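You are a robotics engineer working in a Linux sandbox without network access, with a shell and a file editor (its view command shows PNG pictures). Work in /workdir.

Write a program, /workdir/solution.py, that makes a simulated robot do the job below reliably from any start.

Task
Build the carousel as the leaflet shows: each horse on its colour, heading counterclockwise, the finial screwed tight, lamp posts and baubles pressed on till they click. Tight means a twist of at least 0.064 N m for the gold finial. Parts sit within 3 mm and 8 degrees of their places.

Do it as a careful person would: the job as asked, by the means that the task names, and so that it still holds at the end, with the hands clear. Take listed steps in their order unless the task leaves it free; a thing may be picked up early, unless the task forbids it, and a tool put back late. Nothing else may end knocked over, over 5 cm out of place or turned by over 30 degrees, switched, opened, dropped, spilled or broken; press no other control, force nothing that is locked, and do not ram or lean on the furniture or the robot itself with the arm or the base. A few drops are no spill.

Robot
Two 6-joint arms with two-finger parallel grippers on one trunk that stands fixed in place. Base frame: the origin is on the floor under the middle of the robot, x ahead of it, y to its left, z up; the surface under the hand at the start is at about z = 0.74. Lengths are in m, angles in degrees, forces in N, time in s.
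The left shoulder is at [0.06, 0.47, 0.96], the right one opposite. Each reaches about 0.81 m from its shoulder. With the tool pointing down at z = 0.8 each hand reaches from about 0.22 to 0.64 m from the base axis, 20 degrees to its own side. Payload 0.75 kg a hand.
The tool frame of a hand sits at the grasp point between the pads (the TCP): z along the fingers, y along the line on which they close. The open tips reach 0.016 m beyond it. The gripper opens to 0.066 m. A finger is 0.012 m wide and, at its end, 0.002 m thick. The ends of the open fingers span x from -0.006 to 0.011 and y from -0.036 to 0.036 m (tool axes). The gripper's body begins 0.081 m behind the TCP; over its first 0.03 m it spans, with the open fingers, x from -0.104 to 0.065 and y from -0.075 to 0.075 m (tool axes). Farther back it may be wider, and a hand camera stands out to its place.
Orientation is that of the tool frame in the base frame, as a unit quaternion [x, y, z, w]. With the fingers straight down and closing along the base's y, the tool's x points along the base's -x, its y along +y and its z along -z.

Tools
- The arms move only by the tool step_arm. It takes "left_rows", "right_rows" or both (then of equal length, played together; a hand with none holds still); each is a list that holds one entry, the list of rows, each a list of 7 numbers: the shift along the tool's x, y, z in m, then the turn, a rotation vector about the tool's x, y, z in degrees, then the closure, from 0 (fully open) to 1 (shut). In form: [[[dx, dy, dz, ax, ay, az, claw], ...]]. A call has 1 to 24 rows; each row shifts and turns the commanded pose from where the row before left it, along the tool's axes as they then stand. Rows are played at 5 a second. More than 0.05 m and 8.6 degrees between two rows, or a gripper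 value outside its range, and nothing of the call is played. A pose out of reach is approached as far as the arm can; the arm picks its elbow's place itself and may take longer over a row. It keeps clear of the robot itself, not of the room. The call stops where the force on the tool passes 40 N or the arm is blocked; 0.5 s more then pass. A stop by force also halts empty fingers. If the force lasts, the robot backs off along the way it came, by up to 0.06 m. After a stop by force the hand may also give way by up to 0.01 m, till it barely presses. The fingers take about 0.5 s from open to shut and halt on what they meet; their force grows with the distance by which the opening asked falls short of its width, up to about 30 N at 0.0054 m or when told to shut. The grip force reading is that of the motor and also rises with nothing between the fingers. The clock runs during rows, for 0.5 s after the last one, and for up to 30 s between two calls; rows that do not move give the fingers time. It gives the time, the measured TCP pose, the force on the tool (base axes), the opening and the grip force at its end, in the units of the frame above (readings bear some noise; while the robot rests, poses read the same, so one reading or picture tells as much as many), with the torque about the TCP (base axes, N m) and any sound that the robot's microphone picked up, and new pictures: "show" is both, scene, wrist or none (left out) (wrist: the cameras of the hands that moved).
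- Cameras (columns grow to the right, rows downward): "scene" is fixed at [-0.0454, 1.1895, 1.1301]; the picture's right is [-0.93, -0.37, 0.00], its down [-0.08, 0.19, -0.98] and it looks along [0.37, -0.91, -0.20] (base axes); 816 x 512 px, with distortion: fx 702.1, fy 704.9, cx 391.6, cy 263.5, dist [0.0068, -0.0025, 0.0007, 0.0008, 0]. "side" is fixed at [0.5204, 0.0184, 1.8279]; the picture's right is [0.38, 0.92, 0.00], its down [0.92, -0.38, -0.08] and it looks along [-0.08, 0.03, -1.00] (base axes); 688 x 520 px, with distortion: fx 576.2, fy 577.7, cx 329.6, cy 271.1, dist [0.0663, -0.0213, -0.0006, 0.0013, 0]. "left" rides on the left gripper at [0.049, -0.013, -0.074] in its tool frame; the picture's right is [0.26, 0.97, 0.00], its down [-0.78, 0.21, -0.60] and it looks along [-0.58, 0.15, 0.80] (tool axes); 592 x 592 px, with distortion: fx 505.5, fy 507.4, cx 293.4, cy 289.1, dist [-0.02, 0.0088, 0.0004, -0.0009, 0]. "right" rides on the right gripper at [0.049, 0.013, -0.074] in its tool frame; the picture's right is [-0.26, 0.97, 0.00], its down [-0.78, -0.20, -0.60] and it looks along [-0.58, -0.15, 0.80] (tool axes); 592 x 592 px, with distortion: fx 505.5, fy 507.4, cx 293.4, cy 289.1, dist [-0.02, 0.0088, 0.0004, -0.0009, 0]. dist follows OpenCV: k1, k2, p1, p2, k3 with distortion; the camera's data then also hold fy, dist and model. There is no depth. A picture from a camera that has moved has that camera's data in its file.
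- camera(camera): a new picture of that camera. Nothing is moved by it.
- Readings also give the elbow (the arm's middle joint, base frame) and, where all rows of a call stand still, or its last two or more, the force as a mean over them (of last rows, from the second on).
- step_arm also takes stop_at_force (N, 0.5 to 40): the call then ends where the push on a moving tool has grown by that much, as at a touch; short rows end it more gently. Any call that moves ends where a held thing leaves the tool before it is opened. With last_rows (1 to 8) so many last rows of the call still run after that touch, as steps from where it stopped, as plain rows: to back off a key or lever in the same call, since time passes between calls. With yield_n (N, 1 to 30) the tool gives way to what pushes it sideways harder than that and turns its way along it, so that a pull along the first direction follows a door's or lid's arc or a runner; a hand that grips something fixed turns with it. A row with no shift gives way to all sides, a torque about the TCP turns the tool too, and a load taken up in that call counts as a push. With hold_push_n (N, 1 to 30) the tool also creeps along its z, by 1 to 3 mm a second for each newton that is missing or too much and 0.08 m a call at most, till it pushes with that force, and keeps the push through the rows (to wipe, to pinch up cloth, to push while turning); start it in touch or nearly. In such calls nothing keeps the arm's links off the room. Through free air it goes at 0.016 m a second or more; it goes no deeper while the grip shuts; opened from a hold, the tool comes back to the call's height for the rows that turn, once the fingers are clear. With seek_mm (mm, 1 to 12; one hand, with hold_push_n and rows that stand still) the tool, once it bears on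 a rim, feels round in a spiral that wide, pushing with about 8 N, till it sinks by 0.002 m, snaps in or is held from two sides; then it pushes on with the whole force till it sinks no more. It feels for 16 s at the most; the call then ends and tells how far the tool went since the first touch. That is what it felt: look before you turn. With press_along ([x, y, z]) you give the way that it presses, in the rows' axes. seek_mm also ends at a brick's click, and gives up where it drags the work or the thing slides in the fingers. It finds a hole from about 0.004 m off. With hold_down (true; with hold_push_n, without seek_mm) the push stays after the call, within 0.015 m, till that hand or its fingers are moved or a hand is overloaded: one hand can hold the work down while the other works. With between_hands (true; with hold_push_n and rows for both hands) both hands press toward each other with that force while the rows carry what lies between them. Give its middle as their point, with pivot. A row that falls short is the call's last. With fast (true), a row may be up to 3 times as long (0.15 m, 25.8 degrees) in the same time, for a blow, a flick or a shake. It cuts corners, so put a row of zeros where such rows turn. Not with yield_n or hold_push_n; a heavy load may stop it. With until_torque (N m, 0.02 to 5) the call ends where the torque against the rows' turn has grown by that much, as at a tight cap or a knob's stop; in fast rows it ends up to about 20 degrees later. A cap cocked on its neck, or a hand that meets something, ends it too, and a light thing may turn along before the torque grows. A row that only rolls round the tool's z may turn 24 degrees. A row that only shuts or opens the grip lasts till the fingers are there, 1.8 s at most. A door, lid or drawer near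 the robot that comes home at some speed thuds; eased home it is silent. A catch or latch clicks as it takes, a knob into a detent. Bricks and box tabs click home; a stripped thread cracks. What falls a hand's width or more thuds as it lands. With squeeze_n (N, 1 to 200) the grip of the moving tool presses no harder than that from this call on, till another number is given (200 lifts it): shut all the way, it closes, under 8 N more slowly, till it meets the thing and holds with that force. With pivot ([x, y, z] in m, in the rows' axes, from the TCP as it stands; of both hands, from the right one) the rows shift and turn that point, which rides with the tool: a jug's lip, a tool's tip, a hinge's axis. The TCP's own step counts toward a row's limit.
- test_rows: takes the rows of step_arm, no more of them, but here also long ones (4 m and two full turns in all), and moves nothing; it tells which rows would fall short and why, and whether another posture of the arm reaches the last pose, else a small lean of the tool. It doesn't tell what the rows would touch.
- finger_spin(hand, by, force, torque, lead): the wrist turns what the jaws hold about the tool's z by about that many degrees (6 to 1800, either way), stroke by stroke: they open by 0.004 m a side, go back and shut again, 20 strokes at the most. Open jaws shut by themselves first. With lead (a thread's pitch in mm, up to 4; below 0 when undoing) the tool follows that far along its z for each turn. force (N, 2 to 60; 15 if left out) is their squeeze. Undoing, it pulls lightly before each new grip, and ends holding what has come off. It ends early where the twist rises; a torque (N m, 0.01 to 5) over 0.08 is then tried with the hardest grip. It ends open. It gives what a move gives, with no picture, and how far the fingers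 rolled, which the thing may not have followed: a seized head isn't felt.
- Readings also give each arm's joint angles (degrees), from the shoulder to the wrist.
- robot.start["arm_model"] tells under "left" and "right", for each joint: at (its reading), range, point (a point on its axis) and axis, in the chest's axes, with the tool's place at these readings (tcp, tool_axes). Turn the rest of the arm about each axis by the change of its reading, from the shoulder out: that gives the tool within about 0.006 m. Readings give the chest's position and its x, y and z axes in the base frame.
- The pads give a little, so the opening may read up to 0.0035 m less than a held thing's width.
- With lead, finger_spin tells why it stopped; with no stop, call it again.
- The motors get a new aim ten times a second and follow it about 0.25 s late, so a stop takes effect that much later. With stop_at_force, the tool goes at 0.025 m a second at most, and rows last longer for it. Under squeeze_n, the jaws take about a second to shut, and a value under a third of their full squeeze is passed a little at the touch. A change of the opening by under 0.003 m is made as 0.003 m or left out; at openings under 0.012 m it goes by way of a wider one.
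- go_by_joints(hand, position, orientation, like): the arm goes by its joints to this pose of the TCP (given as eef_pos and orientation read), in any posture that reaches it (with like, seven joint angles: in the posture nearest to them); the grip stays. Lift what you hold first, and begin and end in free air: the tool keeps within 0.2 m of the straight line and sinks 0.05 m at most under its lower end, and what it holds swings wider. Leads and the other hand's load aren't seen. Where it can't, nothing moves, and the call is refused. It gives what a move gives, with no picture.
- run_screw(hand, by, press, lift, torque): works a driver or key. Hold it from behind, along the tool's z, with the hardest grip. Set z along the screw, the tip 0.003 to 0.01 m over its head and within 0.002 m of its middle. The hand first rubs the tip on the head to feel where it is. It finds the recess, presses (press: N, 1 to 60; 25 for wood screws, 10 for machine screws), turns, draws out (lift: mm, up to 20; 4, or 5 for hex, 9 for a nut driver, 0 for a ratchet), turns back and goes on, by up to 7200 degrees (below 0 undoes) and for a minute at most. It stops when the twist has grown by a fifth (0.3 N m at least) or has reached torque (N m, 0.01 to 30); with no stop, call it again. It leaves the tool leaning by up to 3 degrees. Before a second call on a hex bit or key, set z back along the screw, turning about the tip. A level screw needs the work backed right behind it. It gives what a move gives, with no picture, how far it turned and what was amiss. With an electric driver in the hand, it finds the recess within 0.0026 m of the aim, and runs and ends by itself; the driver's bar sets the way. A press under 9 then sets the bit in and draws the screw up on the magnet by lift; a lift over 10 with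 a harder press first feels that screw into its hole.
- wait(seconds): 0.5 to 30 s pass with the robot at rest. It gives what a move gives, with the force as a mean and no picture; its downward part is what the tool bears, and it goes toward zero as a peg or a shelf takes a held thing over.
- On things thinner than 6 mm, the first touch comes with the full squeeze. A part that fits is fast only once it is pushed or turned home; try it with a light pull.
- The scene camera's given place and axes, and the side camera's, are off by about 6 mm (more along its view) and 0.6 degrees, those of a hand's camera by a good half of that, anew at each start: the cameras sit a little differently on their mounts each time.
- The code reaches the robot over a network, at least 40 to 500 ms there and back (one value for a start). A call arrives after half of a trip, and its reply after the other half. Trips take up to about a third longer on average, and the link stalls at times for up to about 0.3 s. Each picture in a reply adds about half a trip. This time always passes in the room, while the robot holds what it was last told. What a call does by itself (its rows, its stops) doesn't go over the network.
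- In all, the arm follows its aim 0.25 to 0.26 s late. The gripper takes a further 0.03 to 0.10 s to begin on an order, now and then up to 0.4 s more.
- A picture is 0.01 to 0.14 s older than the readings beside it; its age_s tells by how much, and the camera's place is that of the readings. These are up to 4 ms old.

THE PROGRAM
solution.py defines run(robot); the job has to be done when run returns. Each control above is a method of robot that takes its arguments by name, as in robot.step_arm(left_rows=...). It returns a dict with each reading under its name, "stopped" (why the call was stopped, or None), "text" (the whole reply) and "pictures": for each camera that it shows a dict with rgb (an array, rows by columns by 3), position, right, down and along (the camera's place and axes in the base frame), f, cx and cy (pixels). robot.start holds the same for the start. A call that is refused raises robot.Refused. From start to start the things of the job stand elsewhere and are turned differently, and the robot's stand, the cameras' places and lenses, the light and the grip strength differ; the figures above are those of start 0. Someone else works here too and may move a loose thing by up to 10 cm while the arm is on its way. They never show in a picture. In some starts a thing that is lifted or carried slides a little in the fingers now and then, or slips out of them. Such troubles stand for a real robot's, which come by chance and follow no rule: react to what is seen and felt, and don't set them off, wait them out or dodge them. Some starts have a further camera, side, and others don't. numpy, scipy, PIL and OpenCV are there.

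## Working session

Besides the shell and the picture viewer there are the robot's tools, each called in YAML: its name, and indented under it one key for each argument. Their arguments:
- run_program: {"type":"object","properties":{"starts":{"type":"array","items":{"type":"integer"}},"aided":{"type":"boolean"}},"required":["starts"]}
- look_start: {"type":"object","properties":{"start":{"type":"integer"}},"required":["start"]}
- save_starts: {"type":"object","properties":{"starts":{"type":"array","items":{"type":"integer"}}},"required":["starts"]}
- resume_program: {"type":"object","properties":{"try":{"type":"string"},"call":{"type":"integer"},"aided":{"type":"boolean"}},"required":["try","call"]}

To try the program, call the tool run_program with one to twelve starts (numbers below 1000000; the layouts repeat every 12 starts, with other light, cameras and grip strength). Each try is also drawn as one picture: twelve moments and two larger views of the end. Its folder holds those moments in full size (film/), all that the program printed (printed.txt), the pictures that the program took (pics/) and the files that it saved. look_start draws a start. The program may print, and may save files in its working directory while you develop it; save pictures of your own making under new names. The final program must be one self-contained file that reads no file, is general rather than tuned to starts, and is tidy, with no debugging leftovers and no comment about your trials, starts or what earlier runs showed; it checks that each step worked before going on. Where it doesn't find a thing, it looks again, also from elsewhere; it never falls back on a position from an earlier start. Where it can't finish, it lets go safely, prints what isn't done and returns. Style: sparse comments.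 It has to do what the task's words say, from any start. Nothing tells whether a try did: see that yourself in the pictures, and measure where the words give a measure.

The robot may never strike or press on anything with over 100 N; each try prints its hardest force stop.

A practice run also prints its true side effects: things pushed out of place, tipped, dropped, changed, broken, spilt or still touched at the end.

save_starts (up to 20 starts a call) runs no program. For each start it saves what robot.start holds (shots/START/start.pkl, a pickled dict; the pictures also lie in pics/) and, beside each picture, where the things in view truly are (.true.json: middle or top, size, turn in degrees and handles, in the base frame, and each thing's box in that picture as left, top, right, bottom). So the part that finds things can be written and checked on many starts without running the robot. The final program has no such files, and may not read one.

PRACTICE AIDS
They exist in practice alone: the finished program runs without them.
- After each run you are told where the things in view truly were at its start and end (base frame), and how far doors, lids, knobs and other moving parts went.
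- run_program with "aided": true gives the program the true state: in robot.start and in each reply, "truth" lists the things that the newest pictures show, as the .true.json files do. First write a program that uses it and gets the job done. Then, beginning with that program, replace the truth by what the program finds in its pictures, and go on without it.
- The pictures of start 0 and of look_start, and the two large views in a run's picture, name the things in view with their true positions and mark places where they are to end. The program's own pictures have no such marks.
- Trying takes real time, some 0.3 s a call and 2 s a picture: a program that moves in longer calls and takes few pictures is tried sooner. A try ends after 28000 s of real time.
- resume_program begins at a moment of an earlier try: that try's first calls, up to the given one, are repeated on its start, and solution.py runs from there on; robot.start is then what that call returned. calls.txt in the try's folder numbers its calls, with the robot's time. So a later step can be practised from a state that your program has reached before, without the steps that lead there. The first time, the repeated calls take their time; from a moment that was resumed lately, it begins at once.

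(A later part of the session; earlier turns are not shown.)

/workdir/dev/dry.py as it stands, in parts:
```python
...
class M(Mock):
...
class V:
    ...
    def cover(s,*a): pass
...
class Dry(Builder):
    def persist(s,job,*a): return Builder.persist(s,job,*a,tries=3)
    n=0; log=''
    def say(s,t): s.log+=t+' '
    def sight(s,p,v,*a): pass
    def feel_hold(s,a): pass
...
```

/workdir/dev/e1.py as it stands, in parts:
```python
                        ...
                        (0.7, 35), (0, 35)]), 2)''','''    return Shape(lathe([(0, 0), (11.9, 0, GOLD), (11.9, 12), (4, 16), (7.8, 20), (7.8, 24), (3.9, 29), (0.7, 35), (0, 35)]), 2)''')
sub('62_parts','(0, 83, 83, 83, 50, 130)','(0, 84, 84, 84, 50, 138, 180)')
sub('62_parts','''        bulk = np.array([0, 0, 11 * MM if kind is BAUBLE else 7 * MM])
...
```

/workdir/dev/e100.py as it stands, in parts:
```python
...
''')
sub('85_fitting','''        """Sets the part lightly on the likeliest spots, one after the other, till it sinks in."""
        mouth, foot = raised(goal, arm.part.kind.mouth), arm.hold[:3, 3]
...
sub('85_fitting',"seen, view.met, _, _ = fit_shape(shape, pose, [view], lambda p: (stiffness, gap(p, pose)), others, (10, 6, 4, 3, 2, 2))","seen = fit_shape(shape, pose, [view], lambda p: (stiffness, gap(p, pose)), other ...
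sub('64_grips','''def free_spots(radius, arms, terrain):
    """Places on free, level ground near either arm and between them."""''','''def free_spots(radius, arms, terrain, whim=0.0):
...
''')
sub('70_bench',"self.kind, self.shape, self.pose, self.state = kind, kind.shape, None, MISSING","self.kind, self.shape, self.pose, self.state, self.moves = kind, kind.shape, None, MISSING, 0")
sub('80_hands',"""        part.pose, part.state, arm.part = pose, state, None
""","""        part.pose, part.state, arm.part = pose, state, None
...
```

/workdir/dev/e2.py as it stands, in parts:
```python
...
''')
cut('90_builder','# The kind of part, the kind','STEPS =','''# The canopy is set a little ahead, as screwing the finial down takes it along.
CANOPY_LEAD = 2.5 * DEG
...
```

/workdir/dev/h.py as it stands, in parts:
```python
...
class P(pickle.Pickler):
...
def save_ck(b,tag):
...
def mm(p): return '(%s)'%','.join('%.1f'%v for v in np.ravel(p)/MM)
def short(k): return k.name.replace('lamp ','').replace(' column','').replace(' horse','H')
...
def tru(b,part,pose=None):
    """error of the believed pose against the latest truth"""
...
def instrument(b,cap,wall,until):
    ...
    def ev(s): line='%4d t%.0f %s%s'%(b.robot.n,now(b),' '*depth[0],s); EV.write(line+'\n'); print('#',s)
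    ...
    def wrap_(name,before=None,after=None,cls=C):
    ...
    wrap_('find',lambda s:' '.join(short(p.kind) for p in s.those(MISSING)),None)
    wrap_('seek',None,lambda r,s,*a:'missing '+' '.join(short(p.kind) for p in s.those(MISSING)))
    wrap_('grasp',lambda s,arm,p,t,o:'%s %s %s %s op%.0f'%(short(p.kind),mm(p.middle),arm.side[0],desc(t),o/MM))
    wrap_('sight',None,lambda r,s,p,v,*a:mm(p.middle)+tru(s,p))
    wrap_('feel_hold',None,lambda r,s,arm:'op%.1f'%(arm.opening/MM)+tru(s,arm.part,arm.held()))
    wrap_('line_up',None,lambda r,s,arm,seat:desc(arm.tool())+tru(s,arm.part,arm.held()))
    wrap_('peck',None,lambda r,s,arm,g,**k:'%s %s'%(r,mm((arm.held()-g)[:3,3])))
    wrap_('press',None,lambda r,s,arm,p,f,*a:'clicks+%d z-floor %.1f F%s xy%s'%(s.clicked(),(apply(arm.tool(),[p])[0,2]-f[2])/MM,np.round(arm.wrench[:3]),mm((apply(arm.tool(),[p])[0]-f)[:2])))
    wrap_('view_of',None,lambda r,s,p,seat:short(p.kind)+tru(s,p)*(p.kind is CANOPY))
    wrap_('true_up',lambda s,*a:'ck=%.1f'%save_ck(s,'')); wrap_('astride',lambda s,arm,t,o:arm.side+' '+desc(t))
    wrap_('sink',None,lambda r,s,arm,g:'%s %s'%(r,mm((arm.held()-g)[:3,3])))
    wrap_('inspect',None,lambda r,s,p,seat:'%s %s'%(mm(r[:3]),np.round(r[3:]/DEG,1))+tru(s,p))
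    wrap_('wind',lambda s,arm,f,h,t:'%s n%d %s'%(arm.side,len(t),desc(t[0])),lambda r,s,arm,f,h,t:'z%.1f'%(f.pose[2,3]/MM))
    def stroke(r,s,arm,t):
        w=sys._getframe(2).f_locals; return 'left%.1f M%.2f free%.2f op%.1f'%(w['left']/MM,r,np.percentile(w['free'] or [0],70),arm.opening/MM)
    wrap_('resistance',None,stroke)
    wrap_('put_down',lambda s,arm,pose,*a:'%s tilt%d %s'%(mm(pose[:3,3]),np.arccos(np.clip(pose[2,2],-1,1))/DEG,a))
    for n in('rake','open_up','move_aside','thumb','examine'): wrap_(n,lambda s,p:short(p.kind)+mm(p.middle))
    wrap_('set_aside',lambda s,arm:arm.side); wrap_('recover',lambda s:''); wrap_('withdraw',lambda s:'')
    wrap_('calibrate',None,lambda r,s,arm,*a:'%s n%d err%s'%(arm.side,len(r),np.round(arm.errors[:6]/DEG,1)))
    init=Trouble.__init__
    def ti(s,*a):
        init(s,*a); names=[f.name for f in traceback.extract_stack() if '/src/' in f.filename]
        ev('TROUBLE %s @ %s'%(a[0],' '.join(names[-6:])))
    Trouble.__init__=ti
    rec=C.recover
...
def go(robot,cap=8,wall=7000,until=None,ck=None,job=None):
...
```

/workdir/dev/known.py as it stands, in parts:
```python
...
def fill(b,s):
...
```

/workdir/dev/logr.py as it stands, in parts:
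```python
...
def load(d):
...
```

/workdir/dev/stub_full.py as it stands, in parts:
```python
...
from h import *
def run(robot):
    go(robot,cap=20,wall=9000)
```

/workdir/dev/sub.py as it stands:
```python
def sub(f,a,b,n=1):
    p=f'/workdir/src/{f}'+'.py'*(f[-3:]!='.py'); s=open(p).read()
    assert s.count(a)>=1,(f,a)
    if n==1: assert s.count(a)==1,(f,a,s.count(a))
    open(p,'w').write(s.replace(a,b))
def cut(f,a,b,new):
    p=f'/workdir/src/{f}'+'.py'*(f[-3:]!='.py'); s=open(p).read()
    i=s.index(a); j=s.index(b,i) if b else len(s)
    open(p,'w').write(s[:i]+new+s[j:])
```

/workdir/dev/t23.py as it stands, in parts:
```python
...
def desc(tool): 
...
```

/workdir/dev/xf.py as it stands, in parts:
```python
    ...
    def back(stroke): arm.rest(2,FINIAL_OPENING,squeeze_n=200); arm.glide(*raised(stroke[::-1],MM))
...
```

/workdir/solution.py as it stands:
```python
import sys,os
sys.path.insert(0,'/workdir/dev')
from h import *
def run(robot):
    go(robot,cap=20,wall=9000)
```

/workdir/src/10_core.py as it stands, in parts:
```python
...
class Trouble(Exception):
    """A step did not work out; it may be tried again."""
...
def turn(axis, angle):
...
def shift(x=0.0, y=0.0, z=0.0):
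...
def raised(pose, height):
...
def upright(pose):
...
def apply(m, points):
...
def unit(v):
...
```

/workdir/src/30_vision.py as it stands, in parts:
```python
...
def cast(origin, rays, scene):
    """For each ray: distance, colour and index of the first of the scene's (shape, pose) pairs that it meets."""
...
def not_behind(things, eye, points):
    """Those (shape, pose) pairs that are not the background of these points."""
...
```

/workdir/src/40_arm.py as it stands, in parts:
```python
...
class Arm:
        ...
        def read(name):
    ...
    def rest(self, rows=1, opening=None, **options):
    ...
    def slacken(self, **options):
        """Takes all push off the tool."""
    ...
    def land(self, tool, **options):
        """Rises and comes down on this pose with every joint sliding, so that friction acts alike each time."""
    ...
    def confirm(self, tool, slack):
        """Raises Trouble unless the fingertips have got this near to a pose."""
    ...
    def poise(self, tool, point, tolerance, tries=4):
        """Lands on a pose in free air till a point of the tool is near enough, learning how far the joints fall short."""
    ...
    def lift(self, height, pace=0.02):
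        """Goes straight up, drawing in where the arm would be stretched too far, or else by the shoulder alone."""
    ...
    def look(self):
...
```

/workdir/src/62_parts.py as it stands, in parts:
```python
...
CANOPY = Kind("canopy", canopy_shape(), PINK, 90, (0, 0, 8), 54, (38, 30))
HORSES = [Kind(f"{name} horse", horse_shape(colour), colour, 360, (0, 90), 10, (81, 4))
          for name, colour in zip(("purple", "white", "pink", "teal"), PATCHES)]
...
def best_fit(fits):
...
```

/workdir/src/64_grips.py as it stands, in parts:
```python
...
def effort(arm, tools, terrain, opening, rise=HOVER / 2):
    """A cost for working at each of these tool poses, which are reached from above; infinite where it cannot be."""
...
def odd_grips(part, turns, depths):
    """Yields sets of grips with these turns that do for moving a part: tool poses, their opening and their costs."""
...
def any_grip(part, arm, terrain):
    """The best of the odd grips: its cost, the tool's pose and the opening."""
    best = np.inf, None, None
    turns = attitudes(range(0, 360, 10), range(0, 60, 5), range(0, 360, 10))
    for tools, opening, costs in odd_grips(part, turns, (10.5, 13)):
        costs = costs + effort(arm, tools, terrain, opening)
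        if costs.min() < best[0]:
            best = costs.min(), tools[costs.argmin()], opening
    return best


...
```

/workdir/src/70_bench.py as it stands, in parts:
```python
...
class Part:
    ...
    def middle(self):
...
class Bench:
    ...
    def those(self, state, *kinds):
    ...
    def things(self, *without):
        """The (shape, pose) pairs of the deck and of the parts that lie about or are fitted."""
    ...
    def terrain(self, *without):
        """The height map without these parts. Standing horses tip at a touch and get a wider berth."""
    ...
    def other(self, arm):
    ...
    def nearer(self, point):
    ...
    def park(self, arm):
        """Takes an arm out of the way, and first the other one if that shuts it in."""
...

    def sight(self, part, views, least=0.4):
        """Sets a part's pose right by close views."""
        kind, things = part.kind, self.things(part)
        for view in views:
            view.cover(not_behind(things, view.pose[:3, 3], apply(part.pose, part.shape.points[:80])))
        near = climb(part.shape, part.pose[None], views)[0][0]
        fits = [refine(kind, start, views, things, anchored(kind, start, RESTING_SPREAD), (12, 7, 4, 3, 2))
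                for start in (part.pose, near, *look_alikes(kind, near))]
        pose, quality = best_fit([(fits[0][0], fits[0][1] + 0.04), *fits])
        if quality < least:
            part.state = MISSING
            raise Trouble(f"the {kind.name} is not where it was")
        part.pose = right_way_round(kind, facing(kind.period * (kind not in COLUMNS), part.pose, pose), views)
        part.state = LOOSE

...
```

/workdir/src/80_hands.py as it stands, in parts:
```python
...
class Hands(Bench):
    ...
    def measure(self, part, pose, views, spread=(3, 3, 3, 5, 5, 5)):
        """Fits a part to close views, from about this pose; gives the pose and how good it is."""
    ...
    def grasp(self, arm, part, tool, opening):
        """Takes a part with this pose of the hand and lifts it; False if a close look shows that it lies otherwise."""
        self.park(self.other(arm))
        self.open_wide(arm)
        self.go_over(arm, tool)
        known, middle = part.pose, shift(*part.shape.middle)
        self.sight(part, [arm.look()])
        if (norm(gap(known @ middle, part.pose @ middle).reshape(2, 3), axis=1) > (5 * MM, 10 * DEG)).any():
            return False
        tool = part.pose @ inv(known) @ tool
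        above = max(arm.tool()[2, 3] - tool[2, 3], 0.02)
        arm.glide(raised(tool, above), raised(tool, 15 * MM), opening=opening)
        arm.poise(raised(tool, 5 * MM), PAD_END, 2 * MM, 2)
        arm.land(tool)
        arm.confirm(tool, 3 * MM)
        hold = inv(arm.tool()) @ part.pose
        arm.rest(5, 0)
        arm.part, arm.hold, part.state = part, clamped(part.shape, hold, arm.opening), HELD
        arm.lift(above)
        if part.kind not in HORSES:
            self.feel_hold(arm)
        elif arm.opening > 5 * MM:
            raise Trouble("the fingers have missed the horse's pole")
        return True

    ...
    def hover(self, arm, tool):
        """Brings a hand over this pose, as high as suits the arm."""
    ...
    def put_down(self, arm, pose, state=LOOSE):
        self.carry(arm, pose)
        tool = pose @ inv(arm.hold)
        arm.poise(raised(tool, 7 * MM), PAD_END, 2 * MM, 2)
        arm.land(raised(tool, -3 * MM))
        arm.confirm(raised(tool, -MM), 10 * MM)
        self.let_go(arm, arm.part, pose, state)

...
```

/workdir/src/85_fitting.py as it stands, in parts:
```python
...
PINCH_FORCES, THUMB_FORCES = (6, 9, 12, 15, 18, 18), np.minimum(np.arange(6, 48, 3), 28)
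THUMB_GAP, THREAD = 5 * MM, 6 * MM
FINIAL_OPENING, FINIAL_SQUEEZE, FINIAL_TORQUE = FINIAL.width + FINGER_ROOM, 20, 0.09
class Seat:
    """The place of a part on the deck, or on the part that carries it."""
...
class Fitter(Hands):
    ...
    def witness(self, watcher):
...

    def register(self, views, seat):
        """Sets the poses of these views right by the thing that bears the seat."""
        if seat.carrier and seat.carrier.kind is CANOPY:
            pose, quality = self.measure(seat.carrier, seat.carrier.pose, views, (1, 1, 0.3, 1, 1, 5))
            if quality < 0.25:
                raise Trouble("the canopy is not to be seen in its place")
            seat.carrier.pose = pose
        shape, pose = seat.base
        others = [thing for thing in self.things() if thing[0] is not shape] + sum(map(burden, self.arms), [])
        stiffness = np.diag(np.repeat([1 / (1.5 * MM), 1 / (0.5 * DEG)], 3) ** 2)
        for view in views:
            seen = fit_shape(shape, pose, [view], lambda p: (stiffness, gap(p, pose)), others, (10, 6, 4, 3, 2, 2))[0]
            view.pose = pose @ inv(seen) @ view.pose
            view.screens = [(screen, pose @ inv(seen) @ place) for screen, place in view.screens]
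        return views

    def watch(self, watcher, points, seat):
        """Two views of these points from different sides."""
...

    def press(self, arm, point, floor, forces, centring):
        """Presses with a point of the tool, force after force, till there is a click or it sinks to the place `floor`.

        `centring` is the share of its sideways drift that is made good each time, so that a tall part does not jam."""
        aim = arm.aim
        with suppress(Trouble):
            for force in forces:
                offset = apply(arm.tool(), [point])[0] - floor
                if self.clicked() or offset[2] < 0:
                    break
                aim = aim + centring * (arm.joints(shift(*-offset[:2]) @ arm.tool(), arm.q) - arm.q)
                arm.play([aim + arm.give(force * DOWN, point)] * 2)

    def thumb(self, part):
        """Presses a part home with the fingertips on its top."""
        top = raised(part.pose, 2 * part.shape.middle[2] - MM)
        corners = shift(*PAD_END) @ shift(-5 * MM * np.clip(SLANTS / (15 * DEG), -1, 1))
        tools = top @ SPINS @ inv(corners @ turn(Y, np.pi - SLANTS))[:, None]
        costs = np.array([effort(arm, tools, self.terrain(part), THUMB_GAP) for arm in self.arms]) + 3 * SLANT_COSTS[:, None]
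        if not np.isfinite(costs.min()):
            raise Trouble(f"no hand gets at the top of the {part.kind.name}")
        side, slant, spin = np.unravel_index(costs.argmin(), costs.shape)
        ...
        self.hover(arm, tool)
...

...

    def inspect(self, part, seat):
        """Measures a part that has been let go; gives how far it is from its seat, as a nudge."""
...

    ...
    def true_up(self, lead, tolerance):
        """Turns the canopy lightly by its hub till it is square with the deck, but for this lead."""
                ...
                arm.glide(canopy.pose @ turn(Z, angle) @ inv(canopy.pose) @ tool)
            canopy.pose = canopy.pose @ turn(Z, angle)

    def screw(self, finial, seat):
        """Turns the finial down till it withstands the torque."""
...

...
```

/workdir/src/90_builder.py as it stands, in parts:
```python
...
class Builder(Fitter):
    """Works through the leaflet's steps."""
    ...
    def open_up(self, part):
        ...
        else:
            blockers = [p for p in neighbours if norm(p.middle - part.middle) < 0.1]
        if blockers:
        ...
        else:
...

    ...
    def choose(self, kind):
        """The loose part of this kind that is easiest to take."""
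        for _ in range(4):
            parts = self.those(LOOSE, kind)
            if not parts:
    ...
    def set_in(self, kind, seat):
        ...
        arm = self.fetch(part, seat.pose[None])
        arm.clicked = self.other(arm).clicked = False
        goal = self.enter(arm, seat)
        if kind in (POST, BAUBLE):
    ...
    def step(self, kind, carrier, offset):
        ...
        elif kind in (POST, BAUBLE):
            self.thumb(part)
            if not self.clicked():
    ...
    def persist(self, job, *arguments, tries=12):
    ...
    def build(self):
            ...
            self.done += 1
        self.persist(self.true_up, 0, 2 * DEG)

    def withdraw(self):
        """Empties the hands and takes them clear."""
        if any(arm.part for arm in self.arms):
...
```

```bash
cd /workdir/dev; cat > e30.py <<'E'
from sub import *
# horses: gentle put-down, odd grip, slack after failures
sub('80_hands',"""        arm.land(raised(tool, -3 * MM))
""","""        arm.land(raised(tool, (0.3 if arm.part.kind in HORSES else -3) * MM))
""")
sub('80_hands',"""        arm.confirm(tool, 3 * MM)
        hold =""","""        arm.confirm(tool, min(3 + len(arm.mishaps), 6) * MM)
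        hold =""")
sub('62_parts',"(0, 90), 10, (81, 4))","(0, 90), 10, (81, 4), [(27, 4, 0, 15)])")
sub('64_grips',"""    for tools, opening, costs in odd_grips(part, turns, (10.5, 13)):
        costs = costs + effort(arm, tools, terrain, opening)
""","""    if part.kind in HORSES:
        turns = turns[np.abs(turns[:, :3, 2] @ part.pose[:3, 2]) < 0.4]
    for tools, opening, costs in odd_grips(part, turns, (10.5, 13)):
        costs = costs + effort(arm, tools, terrain, opening) + 2.5 * (part.kind in HORSES)
""")
sub('90_builder',"if norm(p.middle - part.middle) < 0.1]","if norm(p.middle - part.middle) < 0.1 and not p.moves]")
# thumb
sub('85_fitting',"THUMB_GAP, THREAD = 5 * MM, 6 * MM","THUMB_BITE, THREAD = 8.4 * MM, 6 * MM")
cut('85_fitting',"    def thumb(self","    def inspect(",'''    def thumb(self, part, forces, centring, drag=0.0):
        """Presses on a part's top with the fingertips and draws it along by `drag`."""
        top, opening = raised(part.pose, 2 * part.shape.middle[2] - MM), part.kind.width - THUMB_BITE
        corners = shift(*PAD_END) @ shift(-5.5 * MM * np.clip(SLANTS / (25 * DEG), -1, 1))
        tools = top @ SPINS @ inv(corners @ turn(Y, np.pi - SLANTS))[:, None]
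        costs = np.array([effort(arm, tools, self.terrain(part), opening) for arm in self.arms]) + 3 * SLANT_COSTS[:, None]
        if not np.isfinite(costs.min()):
            raise Trouble(f"no hand gets at the top of the {part.kind.name}")
        side, slant, spin = np.unravel_index(costs.argmin(), costs.shape)
        arm, point = self.arms[side], corners[slant, :3, 3]
        arm.rest(2, part.kind.width + FINGER_ROOM)
        self.hover(arm, tools[slant, spin])
        seen, quality = self.measure(part, part.pose, [self.witness(arm)], (2, 2, 0.7, 1, 1, 1))
        tool = shift(*(seen - part.pose)[:3, 3] * (quality > 0.35)) @ tools[slant, spin]
        arm.rest(4, opening)
        arm.poise(raised(tool, 6 * MM), point, 0.8 * MM)
        arm.land(raised(tool, -3 * MM))
        self.press(arm, point, apply(tool, [point])[0] + 10 * MM * DOWN + drag, forces, centring)
        arm.slacken()
        arm.lift(HOVER)

    def view_of(self, part, seat, watcher=None):
        watcher = watcher or max(self.arms, key=lambda arm: norm(arm.tool()[:2, 3] - part.pose[:2, 3]))
        return self.watch(watcher, apply(part.pose, part.shape.points[:5]), seat)

''')
sub('85_fitting',"    def screw(self, finial, seat):",'''    def lean(self, horse):
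        """How far the top of a fitted horse's pole stands ahead of its foot, as a shift."""
        watcher, seat = self.nearer(horse.middle), Seat(upright(horse.pose))
        self.park(self.other(watcher))
        views = self.view_of(horse, seat, watcher)
        pose, quality = best_fit(self.measure(horse, seat.pose @ turn(Y, tilt * DEG), views, (1.5, 1.5, 1, 3, 3, 3))
                                 for tilt in (0, 5))
        heading = seat.pose[:3, 0]
        return 2 * horse.shape.middle[2] * (pose[:3, 2] @ heading) * heading * (quality > 0.35)

    def stand_up(self, horse):
        """Rights a horse that leans in its socket: the canopy is pressed lightly onto its pole and drawn back."""
        for _ in range(3):
            lean = self.lean(horse)
            if norm(lean) < 4.5 * MM:
                return
            self.hush()
            bauble = min(self.those(FITTED, BAUBLE), key=lambda part: norm(part.middle - horse.middle))
            self.thumb(bauble, [4] * 6, 0.5, -lean)
            self.true_up(0, 2 * DEG)

    def screw(self, finial, seat):''')
sub('85_fitting',"""    def press(self, arm,""","""    def hush(self):
        for arm in self.arms:
            arm.clicked = False

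    def press(self, arm,""")
sub('90_builder',"        arm.clicked = self.other(arm).clicked = False\n","        self.hush()\n")
sub('90_builder',"self.thumb(part)","self.thumb(part, THUMB_FORCES, 1 if kind is POST else 0.5)")
sub('90_builder',"""        self.persist(self.true_up, 0, 2 * DEG)
""","""        self.persist(self.true_up, 0, 2 * DEG)
        for horse in self.those(FITTED, *HORSES):
            self.persist(self.stand_up, horse, tries=3)
""")
E
python3 e30.py; cat x.py | head -70
```

```text
from known import *
from logr import Log
Y0={0:.1,2:.1,7:.1,1:-.1,3:-.1,10:-.1,11:-.1}
def which(robot):
    keys=json.load(open('/workdir/dev/keys.json'))
    return int(min(keys,key=lambda k:norm(np.array(keys[k])-robot.start['left_eef_pos'])))
def setup(robot,cls):
    sys.stdout=open('out.txt','w',buffering=1)
    s=which(robot); b=fill(cls(Log(robot)),s); b.O=np.array([.525,Y0.get(s,0),.79]); hook(b); return b
def callers(skip=('play','rest','glide','swing','swing_far','travel','move','<lambda>','<genexpr>','<listcomp>','note','n2','r2')):
    f=sys._getframe(1); out=[]
    while f and len(out)<2:
        if f.f_code.co_name not in skip: out.append(f.f_code.co_name)
        f=f.f_back
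    return '/'.join(out[::-1])
def hook(b):
    import lib
    note,ref=Arm.note,lib.refine
    def n2(arm,reply):
        note(arm,reply); st(b,arm,callers())
    Arm.note=n2
    def r2(kind,start,views,things,*a,**k):
        pose,q=ref(kind,start,views,things,*a,**k); who=callers()
        if 'search' not in who:
            g=gap(start,pose); print('    refine',who,kind.name,'q%.2f'%q,np.round(pose[:3,3]/MM,1),'tilt',np.round(pose[:2,2]/DEG,1),'change',np.round(g[:3]/MM,1),np.round(g[3:]/DEG,1),[round(getattr(v,'met',0),2) for v in views])
            cv2.imwrite('o%04d.jpg'%b.robot.n,np.hstack([overlay(v,[(kind.shape,pose)],size=360,pad=30) for v in views[:3]]))
        return pose,q
    lib.refine=r2
def truth(b,arm,name,near):
    T=[t for t in arm.reply.get('truth') or [] if t['name']==name]
    if not T: return None
    t=min(T,key=lambda t:norm(np.array(t['centre'])-b.O-near)); return (np.array(t['centre'])-b.O)/MM,t['tilt'],t['yaw']
def st(b,arm,tag):
    r=arm.reply; s='%3d t%.0f %s %s op%.1f g%.0f F%s'%(b.robot.n,r['time_s'],tag,arm.side[0],arm.opening/MM,r[arm.side+'_grip_force'],np.round(arm.wrench[:3],0))
    if arm.part:
        p=arm.tool()@arm.hold; s+=' part %s tilt %s'%(np.round(p[:3,3]/MM,1),np.round(p[:2,2]/DEG,1))
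    else: s+=' tool %s'%np.round(arm.tool()[:3,3]/MM,1)
    if r['stopped']: s+=' STOP '+str(r['stopped'])
    extra=[k for k in r if r[k] is not None and not k.startswith(('left','right','chest')) and k not in('time_s','stopped','text','pictures','truth')]
    if extra: s+=' '+str({k:r[k] for k in extra})
    print(s)
def desc(tool): 
    z=tool[:3,2]; return 'az %d lean %d roll %d cam%s'%(np.arctan2(z[1],z[0])/DEG,np.arccos(-z[2])/DEG,np.arcsin(tool[2,1])/DEG,'over' if tool[2,0]>0 else 'under')
def checkpoint(b,tag):
    S=dict(layout=b.layout,O=b.O,parts=[(p.pose,p.fitted) for p in b.parts],arms=[(a.aim,a.bias,a.claw,a.hold,a.part and b.parts.index(a.part),a.run) for a in b.arms],n=b.robot.n)
    pickle.dump(S,open(f'/workdir/dev/ck_{b.layout}_{tag}.pkl','wb')); print('CHECKPOINT',tag,b.robot.n)
def restore(robot,cls,s,tag):
    sys.stdout=open('out.txt','w',buffering=1)
    S=pickle.load(open(f'/workdir/dev/ck_{s}_{tag}.pkl','rb')); b=offline(s,cls); b.robot=Log(robot); b.O=S['O']; b.robot.n=S['n']
    for p,c in zip(b.parts,S['parts']): p.pose,p.fitted=c
    for a,c in zip(b.arms,S['arms']):
        a.robot=b.robot; a.note(robot.start); a.aim,a.bias,a.claw,a.hold,i,a.run=c; a.command=links(a.aim)[2]; a.part=None if i is None else b.parts[i]
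    hook(b); return b
```

```bash
cd /workdir/dev; cat > e31.py <<'E'
from sub import *
sub('85_fitting',"            seat.carrier.pose = pose\n","            self.place_canopy(seat.carrier, pose)\n")
sub('85_fitting',"            canopy.pose = canopy.pose @ turn(Z, angle)\n","            self.place_canopy(canopy, canopy.pose @ turn(Z, angle))\n")
sub('85_fitting',"    def register(self, views, seat):",'''    def place_canopy(self, canopy, pose):
        for part in (*self.those(FITTED, BAUBLE), canopy):
            part.pose = pose @ inv(canopy.pose) @ part.pose

    def register(self, views, seat):''')
sub('85_fitting',"""        for _ in range(3):
            lean = self.lean(horse)""","""        for _ in range(4):
            lean = self.lean(horse)""")
sub('85_fitting',"""            self.true_up(0, 2 * DEG)
""","""            self.true_up(0, 2 * DEG)
        raise Trouble(f"the {horse.kind.name} leans")
""")
sub('90_builder',"horse, tries=3)","horse, tries=2)")
cut('90_builder',"def run(robot):",None,'''def run(robot):
    builder = Builder(robot)
    try:
        builder.build()
        outcome = "The carousel is built."
    except Exception as trouble:
        undone = [kind.name for kind, _, _ in STEPS[builder.done:]] or ["the last check"]
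        outcome = f"Giving up: {trouble}. Not done: {', '.join(undone)}."
    with suppress(Trouble, robot.Refused):
        builder.persist(builder.withdraw, tries=3)
    print(outcome)
''')
E
python3 e31.py
python3 - <<'E'
s=open('h.py').read()
s=s.replace("wrap_(n,lambda s,p:short(p.kind)+mm(p.middle))","wrap_(n,lambda s,p,*a:short(p.kind)+mm(p.middle))")
s=s.replace("lambda r,s,p,seat:short(p.kind)+tru(s,p)*(p.kind is CANOPY))","lambda r,s,p,*a:short(p.kind)+tru(s,p)*(p.kind is CANOPY)); wrap_('lean',None,lambda r,s,p:short(p.kind)+mm(r)+tru(s,p))")
open('h.py','w').write(s)
E
cat > stub_x38.py <<'E'
import sys,os
sys.path.insert(0,'/workdir/dev')
from h import *
import lib
def job(b):
    n=int(os.getcwd().split('start')[-1])
    bg=lib.best_grip; used=[0]
    def bg2(part,arms,terrain,ahead=0.0,onward=(.5,.5)):
        if part.kind in HORSES and part.pose[2,2]<.8 and not part.moves and np.ndim(ahead)>2 and used[0]<2:
            r=bg(part,arms,terrain,ahead+30,onward)
            if r[0]<30: used[0]+=1; lib.ev('FORCED odd grip'); return r
        return bg(part,arms,terrain,ahead,onward)
    lib.best_grip=bg2
    b.build(); lib.ev('BUILT ck=%.1f'%save_ck(b,''))
    H=b.those(FITTED,*HORSES)
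    def over(h): return min(b.those(FITTED,BAUBLE),key=lambda p:norm(p.middle-h.middle))
    def hard(h,c):
        p=over(h); b.view_of(p,Seat(np.eye(4),b.those(FITTED,CANOPY)[0])); b.hush(); lib.ev('HARD %s c%.1f'%(short(h.kind),c)); b.thumb(p,THUMB_FORCES[:7],c)
    for k in range(3): b.persist(hard,H[(n+k)%4],.5*((k+n//4)%2),tries=2)
    b.persist(b.true_up,0,2*DEG)
    def tip(h):
        b.hush(); lib.ev('TIP '+short(h.kind)); b.thumb(over(h),[4]*6,.5,11*MM*h.pose[:3,0]); b.true_up(0,2*DEG)
    for k in range(2):
        h=H[(n+2*k+n//4*k)%4]; b.persist(tip,h,tries=2); b.persist(b.stand_up,h,tries=1)
    b.withdraw()
def run(robot):
    go(robot,cap=20,wall=7000,job=job)
E
(python3 dry.py 0 3 5 > /tmp/d1.txt 2>&1 &  python3 dry.py 1 8 9 > /tmp/d2.txt 2>&1; wait); cat /tmp/d1.txt /tmp/d2.txt | cut -c1-520
```

```text
Traceback (most recent call last):
  File "/workdir/dev/dry.py", line 57, in <module>
    try: b.build(); b.withdraw()
         ~~~~~~~^^
  File "/workdir/src/90_builder.py", line 199, in build
    self.persist(self.stand_up, horse, tries=2)
    ~~~~~~~~~~~~^^^^^^^^^^^^^^^^^^^^^^^^^^^^^^^
TypeError: Dry.persist() got an unexpected keyword argument 'tries'
0 done 16 cpu 98 sim 1293 calls 749 lapo:r15 _ RAKE(128,-168) whho:r47 ->(118,-161) v RAKE(104,-26) teho:l53 ->(112,6) v ba:l29 _ RAKE(140,13) teho:l39 ->(149,46) v ba:l35 v lapo:r36 _ lapo:l43 =46 lapo:r28 =61 lapo:l7 _ lapo:l50 =40 lapo:r50 =39 puho:r46 v puho:l24 =24 whho:r0 v whho:l0 =0 teho:l24 =24 piho:l14 =15 loco:r0 v loco:l15 =15 upco:r54 =53 ca:l18 =24 fi:l20 =75 stroke150 ba:l8 =74 ba:l14 =14 ba:l24 =25 ba:l21 =62 
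Traceback (most recent call last):
  File "/workdir/dev/dry.py", line 57, in <module>
    try: b.build(); b.withdraw()
         ~~~~~~~^^
  File "/workdir/src/90_builder.py", line 199, in build
    self.persist(self.stand_up, horse, tries=2)
    ~~~~~~~~~~~~^^^^^^^^^^^^^^^^^^^^^^^^^^^^^^^
TypeError: Dry.persist() got an unexpected keyword argument 'tries'
3 done 16 cpu 79 sim 1211 calls 698 ba:l24 _ ba:l36 v ba:r22 _ lapo:r25 _ RAKE(110,-7) puho:r32 ->(100,11) v puho:r32 ->(83,41) ->(67,71) v lapo:r18 =47 lapo:r27 =61 lapo:r25 _ lapo:r28 =62 lapo:l40 _ lapo:r36 =54 puho:r24 =24 whho:r25 =24 teho:r15 =14 piho:r0 =0 loco:r14 =14 upco:r14 =15 ca:r32 =32 fi:l11 =75 stroke150 ba:l10 =74 ba:l47 =47 ba:r11 =74 ba:r9 =74 
Traceback (most recent call last):
  File "/workdir/dev/dry.py", line 57, in <module>
    try: b.build(); b.withdraw()
         ~~~~~~~^^
  File "/workdir/src/90_builder.py", line 199, in build
    self.persist(self.stand_up, horse, tries=2)
    ~~~~~~~~~~~~^^^^^^^^^^^^^^^^^^^^^^^^^^^^^^^
TypeError: Dry.persist() got an unexpected keyword argument 'tries'
5 done 16 cpu 99 sim 1244 calls 717 ba:l20 _ ba:l35 _ lapo:r35 _ RAKE(137,-84) piho:r54 ->(137,-118) ->(137,-152) v RAKE(105,13) teho:l61 ->(105,47) v ba:l50 v lapo:r35 =53 lapo:r14 _ lapo:r14 =74 lapo:r43 =46 lapo:r35 _ lapo:l14 =74 puho:l33 v puho:r40 =39 whho:r39 =39 teho:l40 =39 piho:r24 =25 loco:r40 =40 upco:r42 =47 ca:l39 =39 fi:l46 =62 stroke82 ba:l10 =74 ba:l24 =24 ba:l29 =53 ba:l30 =53 
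Traceback (most recent call last):
  File "/workdir/dev/dry.py", line 57, in <module>
    try: b.build(); b.withdraw()
         ~~~~~~~^^
  File "/workdir/src/90_builder.py", line 199, in build
    self.persist(self.stand_up, horse, tries=2)
    ~~~~~~~~~~~~^^^^^^^^^^^^^^^^^^^^^^^^^^^^^^^
TypeError: Dry.persist() got an unexpected keyword argument 'tries'
1 done 16 cpu 80 sim 1267 calls 737 ba:l28 v ba:l40 _ RAKE(113,19) teho:r46 ->(104,52) ->(87,81) v ba:l45 v lapo:r7 _ lapo:r42 =46 lapo:r0 _ lapo:r42 =46 lapo:r40 ? ->(-154,8) lapo:r0 _ lapo:r14 =75 lapo:r29 ? ->(-154,8) lapo:r0 _ lapo:r14 =75 puho:r24 =24 whho:r24 =24 teho:r15 =14 piho:r14 =15 loco:r24 =25 upco:r35 =54 ca:r32 =33 fi:l32 =54 stroke142 ba:l21 =62 ba:r24 =24 ba:r15 =15 ba:l9 =74 
Traceback (most recent call last):
  File "/workdir/dev/dry.py", line 57, in <module>
    try: b.build(); b.withdraw()
         ~~~~~~~^^
  File "/workdir/src/90_builder.py", line 199, in build
    self.persist(self.stand_up, horse, tries=2)
    ~~~~~~~~~~~~^^^^^^^^^^^^^^^^^^^^^^^^^^^^^^^
TypeError: Dry.persist() got an unexpected keyword argument 'tries'
8 done 16 cpu 86 sim 1222 calls 705 ba:r23 _ ba:l29 ? ->(-229,57) RAKE(136,75) teho:l32 v teho:l47 ->(136,97) ->(136,119) ->(136,141) ->(136,153) v ba:l35 ? ->(-166,28) lapo:r0 _ lapo:l27 =61 lapo:r14 =74 lapo:r39 =33 lapo:r30 _ lapo:r42 =46 puho:l40 =39 whho:r39 =39 teho:l40 =39 piho:r25 =25 loco:r32 =32 upco:r33 =32 ca:l39 =39 fi:l39 =40 stroke90 ba:l10 =74 ba:r9 =75 ba:l9 =75 ba:l36 =46 
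Traceback (most recent call last):
  File "/workdir/dev/dry.py", line 57, in <module>
    try: b.build(); b.withdraw()
         ~~~~~~~^^
  File "/workdir/src/90_builder.py", line 199, in build
    self.persist(self.stand_up, horse, tries=2)
    ~~~~~~~~~~~~^^^^^^^^^^^^^^^^^^^^^^^^^^^^^^^
TypeError: Dry.persist() got an unexpected keyword argument 'tries'
   at step set_in fetch grasp grasp park move travel cross
9 done 16 cpu 81 sim 1206 calls 699 ba:r13 _ RAKE(116,27) piho:l15 v piho:l75 ->(99,56) v ba:l44 v lapo:r25 =40 lapo:l15 _ lapo:l49 =39 lapo:r0 _ lapo:l42 =47 lapo:r4 _ lapo:r43 =46 puho:r46 =46 whho:r39 =39 teho:r25 =24 piho:l24 =24 loco:r50 =40 upco:r33 =32 ca:l38 =46 fi:l25 _ fi:l53 =33 stroke82 ba:l10 =74 ba:l53 =54 ba:l22 =61 ba:l29 =53 
```

```bash
cd /workdir/dev; sed -i 's/def persist(s,job,\*a): return/def persist(s,job,*a,**k): return/' dry.py; cat > t117.py <<'E'
from dry import *
for s in map(int,sys.argv[1:]):
    r=M(s); r.start=pickle.load(open(f'/workdir/dev/known{s}.pkl','rb'))['start']; b=fill(Dry(r),s); r.width=.029
    for kind,carrier,offset in STEPS:
        p=b.those(LOOSE,kind)[0]; p.pose=Seat(offset,carrier and b.those(FITTED,carrier)[0]).pose; p.state=FITTED
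    seen=[]
    b.witness=lambda w:(seen.append(w.tool()@w.mount),w.look())[1]
    for h in b.those(FITTED,*HORSES):
        t0=r.t if hasattr(r,'t') else 0
        seen.clear(); b.lean(h); pts=apply(h.pose,h.shape.points[:100]); out=[]
        for c in seen:
            e=c[:3,3]; d=unit(e-h.middle); hid=np.mean(cast(e,unit(pts-e),b.things(h))[0]<norm(pts-e,axis=1))
            out.append('az%d el%d d%d hid%.2f'%(np.arctan2(d[1],d[0])/DEG,np.arcsin(d[2])/DEG,norm(e-h.middle)/MM,hid))
        bb=min(b.those(FITTED,BAUBLE),key=lambda p:norm(p.middle-h.middle)); seen.clear(); b.hush(); b.thumb(bb,[4]*6,.5,-9*MM*h.pose[:3,0])
        a=min(b.arms,key=lambda a:norm(a.tool()[:2,3]))
        print(s,h.kind.name,out,a.side,desc(a.tool()),'t%.0f'%(r.t-t0))
E
python3 t117.py 0 1 4
```

```text
0 pink horse ['az141 el41 d177 hid0.14', 'az-141 el21 d176 hid0.10'] left az 159 lean 0 roll 0 camunder t26
0 purple horse ['az53 el10 d177 hid0.10', 'az147 el22 d267 hid0.83'] left az -49 lean 25 roll 0 camover t28
0 teal horse ['az-121 el46 d178 hid0.20', 'az-121 el46 d178 hid0.20'] left az -57 lean 25 roll 0 camover t26
0 white horse ['az128 el21 d177 hid0.10', 'az37 el42 d217 hid0.25'] left az -87 lean 15 roll 0 camover t29
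1 pink horse ['az-152 el22 d177 hid0.10', 'az132 el44 d177 hid0.22'] right az 2 lean 15 roll 0 camover t26
1 purple horse ['az-151 el22 d268 hid0.69', 'az-52 el46 d217 hid0.37'] right az 47 lean 33 roll 0 camover t28
1 teal horse ['az-141 el45 d177 hid0.34', 'az-62 el22 d177 hid0.10'] right az -12 lean 15 roll 0 camover t30
1 white horse ['az170 el16 d216 hid0.16', 'az120 el46 d175 hid0.13'] right az 24 lean 25 roll 0 camover t27
4 pink horse ['az-141 el22 d216 hid0.10', 'az148 el34 d177 hid0.10'] right az 25 lean 25 roll 0 camover t24
4 purple horse ['az-61 el46 d217 hid0.43', 'az-152 el22 d268 hid0.70'] right az 55 lean 40 roll 0 camover t28
4 teal horse ['az-141 el46 d177 hid0.34', 'az-63 el22 d217 hid0.10'] right az 17 lean 25 roll 0 camover t26
4 white horse ['az128 el22 d177 hid0.10', 'az51 el45 d217 hid0.23'] left az -57 lean 25 roll 0 camover t26
```

```bash
cd /workdir; grep -n "def not_behind" -A10 src/30_vision.py; grep -n "def cover" -A22 src/30_vision.py; grep -n "def shows" -A6 src/30_vision.py; grep -n "def outline" -A62 src/30_vision.py
```

```text
64:def not_behind(things, eye, points):
65-    """Those (shape, pose) pairs that are not the background of these points."""
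66-    far, _, which = cast(eye, unit(points - eye), things)
67-    beyond = np.sign(far - norm(points - eye, axis=1))
68-    return [thing for index, thing in enumerate(things) if beyond[which == index].sum() < 0.15 * len(points)]
69-
70-
71-def ground(points):
72-    """Height of the table, the tray or the deck under these points."""
73-    x, y = points[..., 0], points[..., 1]
74-    on_tray = (x > TRAY_LOW[0]) & (x < TRAY_HIGH[0]) & (y > TRAY_LOW[1]) & (y < TRAY_HIGH[1])
137:    def cover(self, things):
138-        """Marks where these (shape, pose) pairs and the fingers stand in the picture."""
139-        self.covered = np.zeros(self.rgb.shape[:2], np.uint8)
140-        for shape, pose in [*things, *self.screens]:
141-            corners = apply(pose, shape.corners)
142-            facing = ((self.pose[:3, 3] - corners[:, 0]) * (shape.normals @ pose[:3, :3].T)).sum(1) > 0
143-            ahead = ((corners - self.pose[:3, 3]) @ self.pose[:3, 2]).max(1) > 0.01
144-            if self.holds(self.project(corners), -200).any():
145-                for triangle in np.int32(np.clip(self.project(corners[facing & ahead]), -3e4, 3e4)):
146-                    cv2.fillConvexPoly(self.covered, triangle, 1)
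147-        self.covered = cv2.dilate(self.covered, np.ones((3, 3), np.uint8))
148-
149-    def shows(self, pixels):
150-        return self.holds(pixels) & (self.covered[self.index(pixels)] == 0)
151-
152-    def outline(self, shape, pose, others=(), pitch=5):
153-        """Points on the visible edges of a shape: place, picture normal and the colours behind and ahead."""
154-        eye = self.pose[:3, 3]
155-        facing = (((eye - pose[:3, 3]) @ pose[:3, :3] - shape.corners[:, 0]) * shape.normals).sum(1) > 0
156-        a, b = facing[shape.sides.T]
157-        ends = apply(pose, shape.edges[(a != b) | (a & shape.marked)].reshape(-1, 3)).reshape(-1, 2, 3)
158-        ends = ends[((ends - eye) @ self.pose[:3, 2] > 0.01).any(1)]
159-        reach = np.maximum(norm(ends.mean(1) - eye, axis=1), 0.03)
149:    def shows(self, pixels):
150-        return self.holds(pixels) & (self.covered[self.index(pixels)] == 0)
151-
152-    def outline(self, shape, pose, others=(), pitch=5):
153-        """Points on the visible edges of a shape: place, picture normal and the colours behind and ahead."""
154-        eye = self.pose[:3, 3]
155-        facing = (((eye - pose[:3, 3]) @ pose[:3, :3] - shape.corners[:, 0]) * shape.normals).sum(1) > 0
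152:    def outline(self, shape, pose, others=(), pitch=5):
153-        """Points on the visible edges of a shape: place, picture normal and the colours behind and ahead."""
154-        eye = self.pose[:3, 3]
155-        facing = (((eye - pose[:3, 3]) @ pose[:3, :3] - shape.corners[:, 0]) * shape.normals).sum(1) > 0
156-        a, b = facing[shape.sides.T]
157-        ends = apply(pose, shape.edges[(a != b) | (a & shape.marked)].reshape(-1, 3)).reshape(-1, 2, 3)
158-        ends = ends[((ends - eye) @ self.pose[:3, 2] > 0.01).any(1)]
159-        reach = np.maximum(norm(ends.mean(1) - eye, axis=1), 0.03)
160-        across = norm(np.cross(ends[:, 1] - ends[:, 0], unit(ends.mean(1) - eye)), axis=1)
161-        marks = np.r_[0, np.cumsum(across / reach * self.focal[0])]
162-        along = np.arange(pitch / 2, marks[-1], max(pitch, marks[-1] / 700))
163-        edge = np.searchsorted(marks, along) - 1
164-        step = ends[edge, 1] - ends[edge, 0]
165-        points = ends[edge, 0] + step * ((along - marks[edge]) / np.diff(marks)[edge])[:, None]
166-        pixels = self.project(points)
167-        tangents = unit(self.project(points + unit(step) * 1e-4) - pixels)
168-        normals = tangents[:, ::-1] * (1, -1)
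169-        inside = self.holds(pixels, 5)
170-        points, pixels, normals = points[inside], pixels[inside], normals[inside]
171-        scene = [(shape, pose), *others, *self.screens]
172-        rays = self.rays(np.r_[pixels - 1.2 * normals, pixels + 1.2 * normals])
173-        far, colour, which = (v.reshape(2, -1) for v in cast(eye, rays, scene))
174-        depth = norm(points - eye, axis=1)
175-        own = (which == 0) & (np.abs(far - depth) < 0.004 + 0.012 * depth)
176-        clear = (far > depth - 0.002) | own
177-        keep = own.any(0) & clear.all(0) & (colour[0] != colour[1])
178-        colour = np.where((which == 0) | (colour == colour[::-1]), colour, -1)
179-        keep &= ((colour >= 0) & (colour != OTHER)).any(0)
180-        return points[keep], normals[keep], colour[:, keep]
181-
182-    def match(self, points, normals, colours, reach):
183-        """Looks along each normal for the edge; gives its pixel and a weight from 0 to 1."""
184-        steps = np.arange(-reach - 4, reach + 4.1)
185-        pixels = self.project(points)
186-        line = pixels[:, None] + normals[:, None] * steps[:, None]
187-        aside = normals[:, None, ::-1] * (1, -1)
188-        profile = np.log(6 + sum(cv2.remap(self.rgb, np.float32(line + k * aside), None, cv2.INTER_LINEAR)
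189-                                 / 3 for k in (-1.2, 0, 1.2)))
190-        linear = np.exp(profile)
191-        slope = linear[:, 2:] - linear[:, :-2]
192-        slope = norm(slope, axis=2) + norm(slope - slope.mean(2, keepdims=True), axis=2)
193-        strength = slope[:, 3:-3]
194-
195-        def sides(values):
196-            n = len(steps) - 8
197-            return ((values[:, 1:1 + n] + values[:, 2:2 + n]) / 2, (values[:, 6:6 + n] + values[:, 7:7 + n]) / 2)
198-
199-        fit = np.zeros_like(strength)
200-        light = sides(profile.mean(2))
201-        for side, colour in enumerate(colours):
202-            found = sides(self.share(line, np.maximum(colour, 0)[:, None]))
203-            contrast = np.where((colour == HOLE)[:, None], np.clip(3 * (light[1 - side] - light[side]), 0, 1),
204-                                found[side] * (1 - found[1 - side]))
205-            fit = np.maximum(fit, contrast * ((colour >= 0) & (colour != OTHER))[:, None])
206-        dark = np.maximum(*sides(self.share(line, BLACK))) * ~np.isin(colours, (BLACK, HOLE, OTHER)).any(0)[:, None]
207-        peak = (strength >= slope[:, 2:-4]) & (strength > slope[:, 4:-2]) & self.holds(line[:, 4:-4])
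208-        merit = peak * (0.08 + 0.92 * fit) * (1 - 0.9 * dark) * np.minimum(strength / 25, 1)
209-        best = (merit * np.sqrt(strength) * np.exp(-0.7 * (steps[4:-4] / reach) ** 2)).argmax(1)
210-        rows = np.arange(len(points))
211-        before, top, after = (slope[rows, best + 3 + k] for k in (-1, 0, 1))
212-        offset = steps[best + 4] + np.clip(0.5 * (before - after) / (before - 2 * top + after - 1e-6), -1, 1)
213-        return pixels + normals * offset[:, None], merit[rows, best]
214-
```

```bash
cd /workdir/dev; cat > e32.py <<'E'
from sub import *
sub('70_bench','''    def sight(self, part, views, least=0.4):
        """Sets a part's pose right by close views."""
        kind, things = part.kind, self.things(part)
        for view in views:
            view.cover(not_behind(things, view.pose[:3, 3], apply(part.pose, part.shape.points[:80])))
''','''    def single_out(self, part, views):
        """Covers what hides a part in these views or lies beside it."""
        for view in views:
            view.cover(not_behind(self.things(part), view.pose[:3, 3], apply(part.pose, part.shape.points[:80])))

    def sight(self, part, views, least=0.4):
        """Sets a part's pose right by close views."""
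        kind, things = part.kind, self.things(part)
        self.single_out(part, views)
''')
sub('85_fitting',"""        views = self.view_of(horse, seat, watcher)
""","""        views = self.view_of(horse, seat, watcher)
        self.single_out(horse, views)
""")
E
python3 e32.py; sed -i 's/    def sight(s,p,v,\*a): pass/    def sight(s,p,v,*a): pass\n    single_out=sight/' dry.py; python3 t117.py 4 | cut -c1-60; cd ..; rm -rf src_bak16; cp -r src src_bak16; cp dev/stub_x38.py solution.py; df -h /workdir | tail -1
```

```text
4 pink horse ['az-141 el22 d216 hid0.10', 'az148 el34 d177 h
4 purple horse ['az-61 el46 d217 hid0.43', 'az-152 el22 d268
4 teal horse ['az-141 el46 d177 hid0.34', 'az-63 el22 d217 h
4 white horse ['az128 el22 d177 hid0.10', 'az51 el45 d217 hi
/dev/vda        252G   24G   58G  29% /
```

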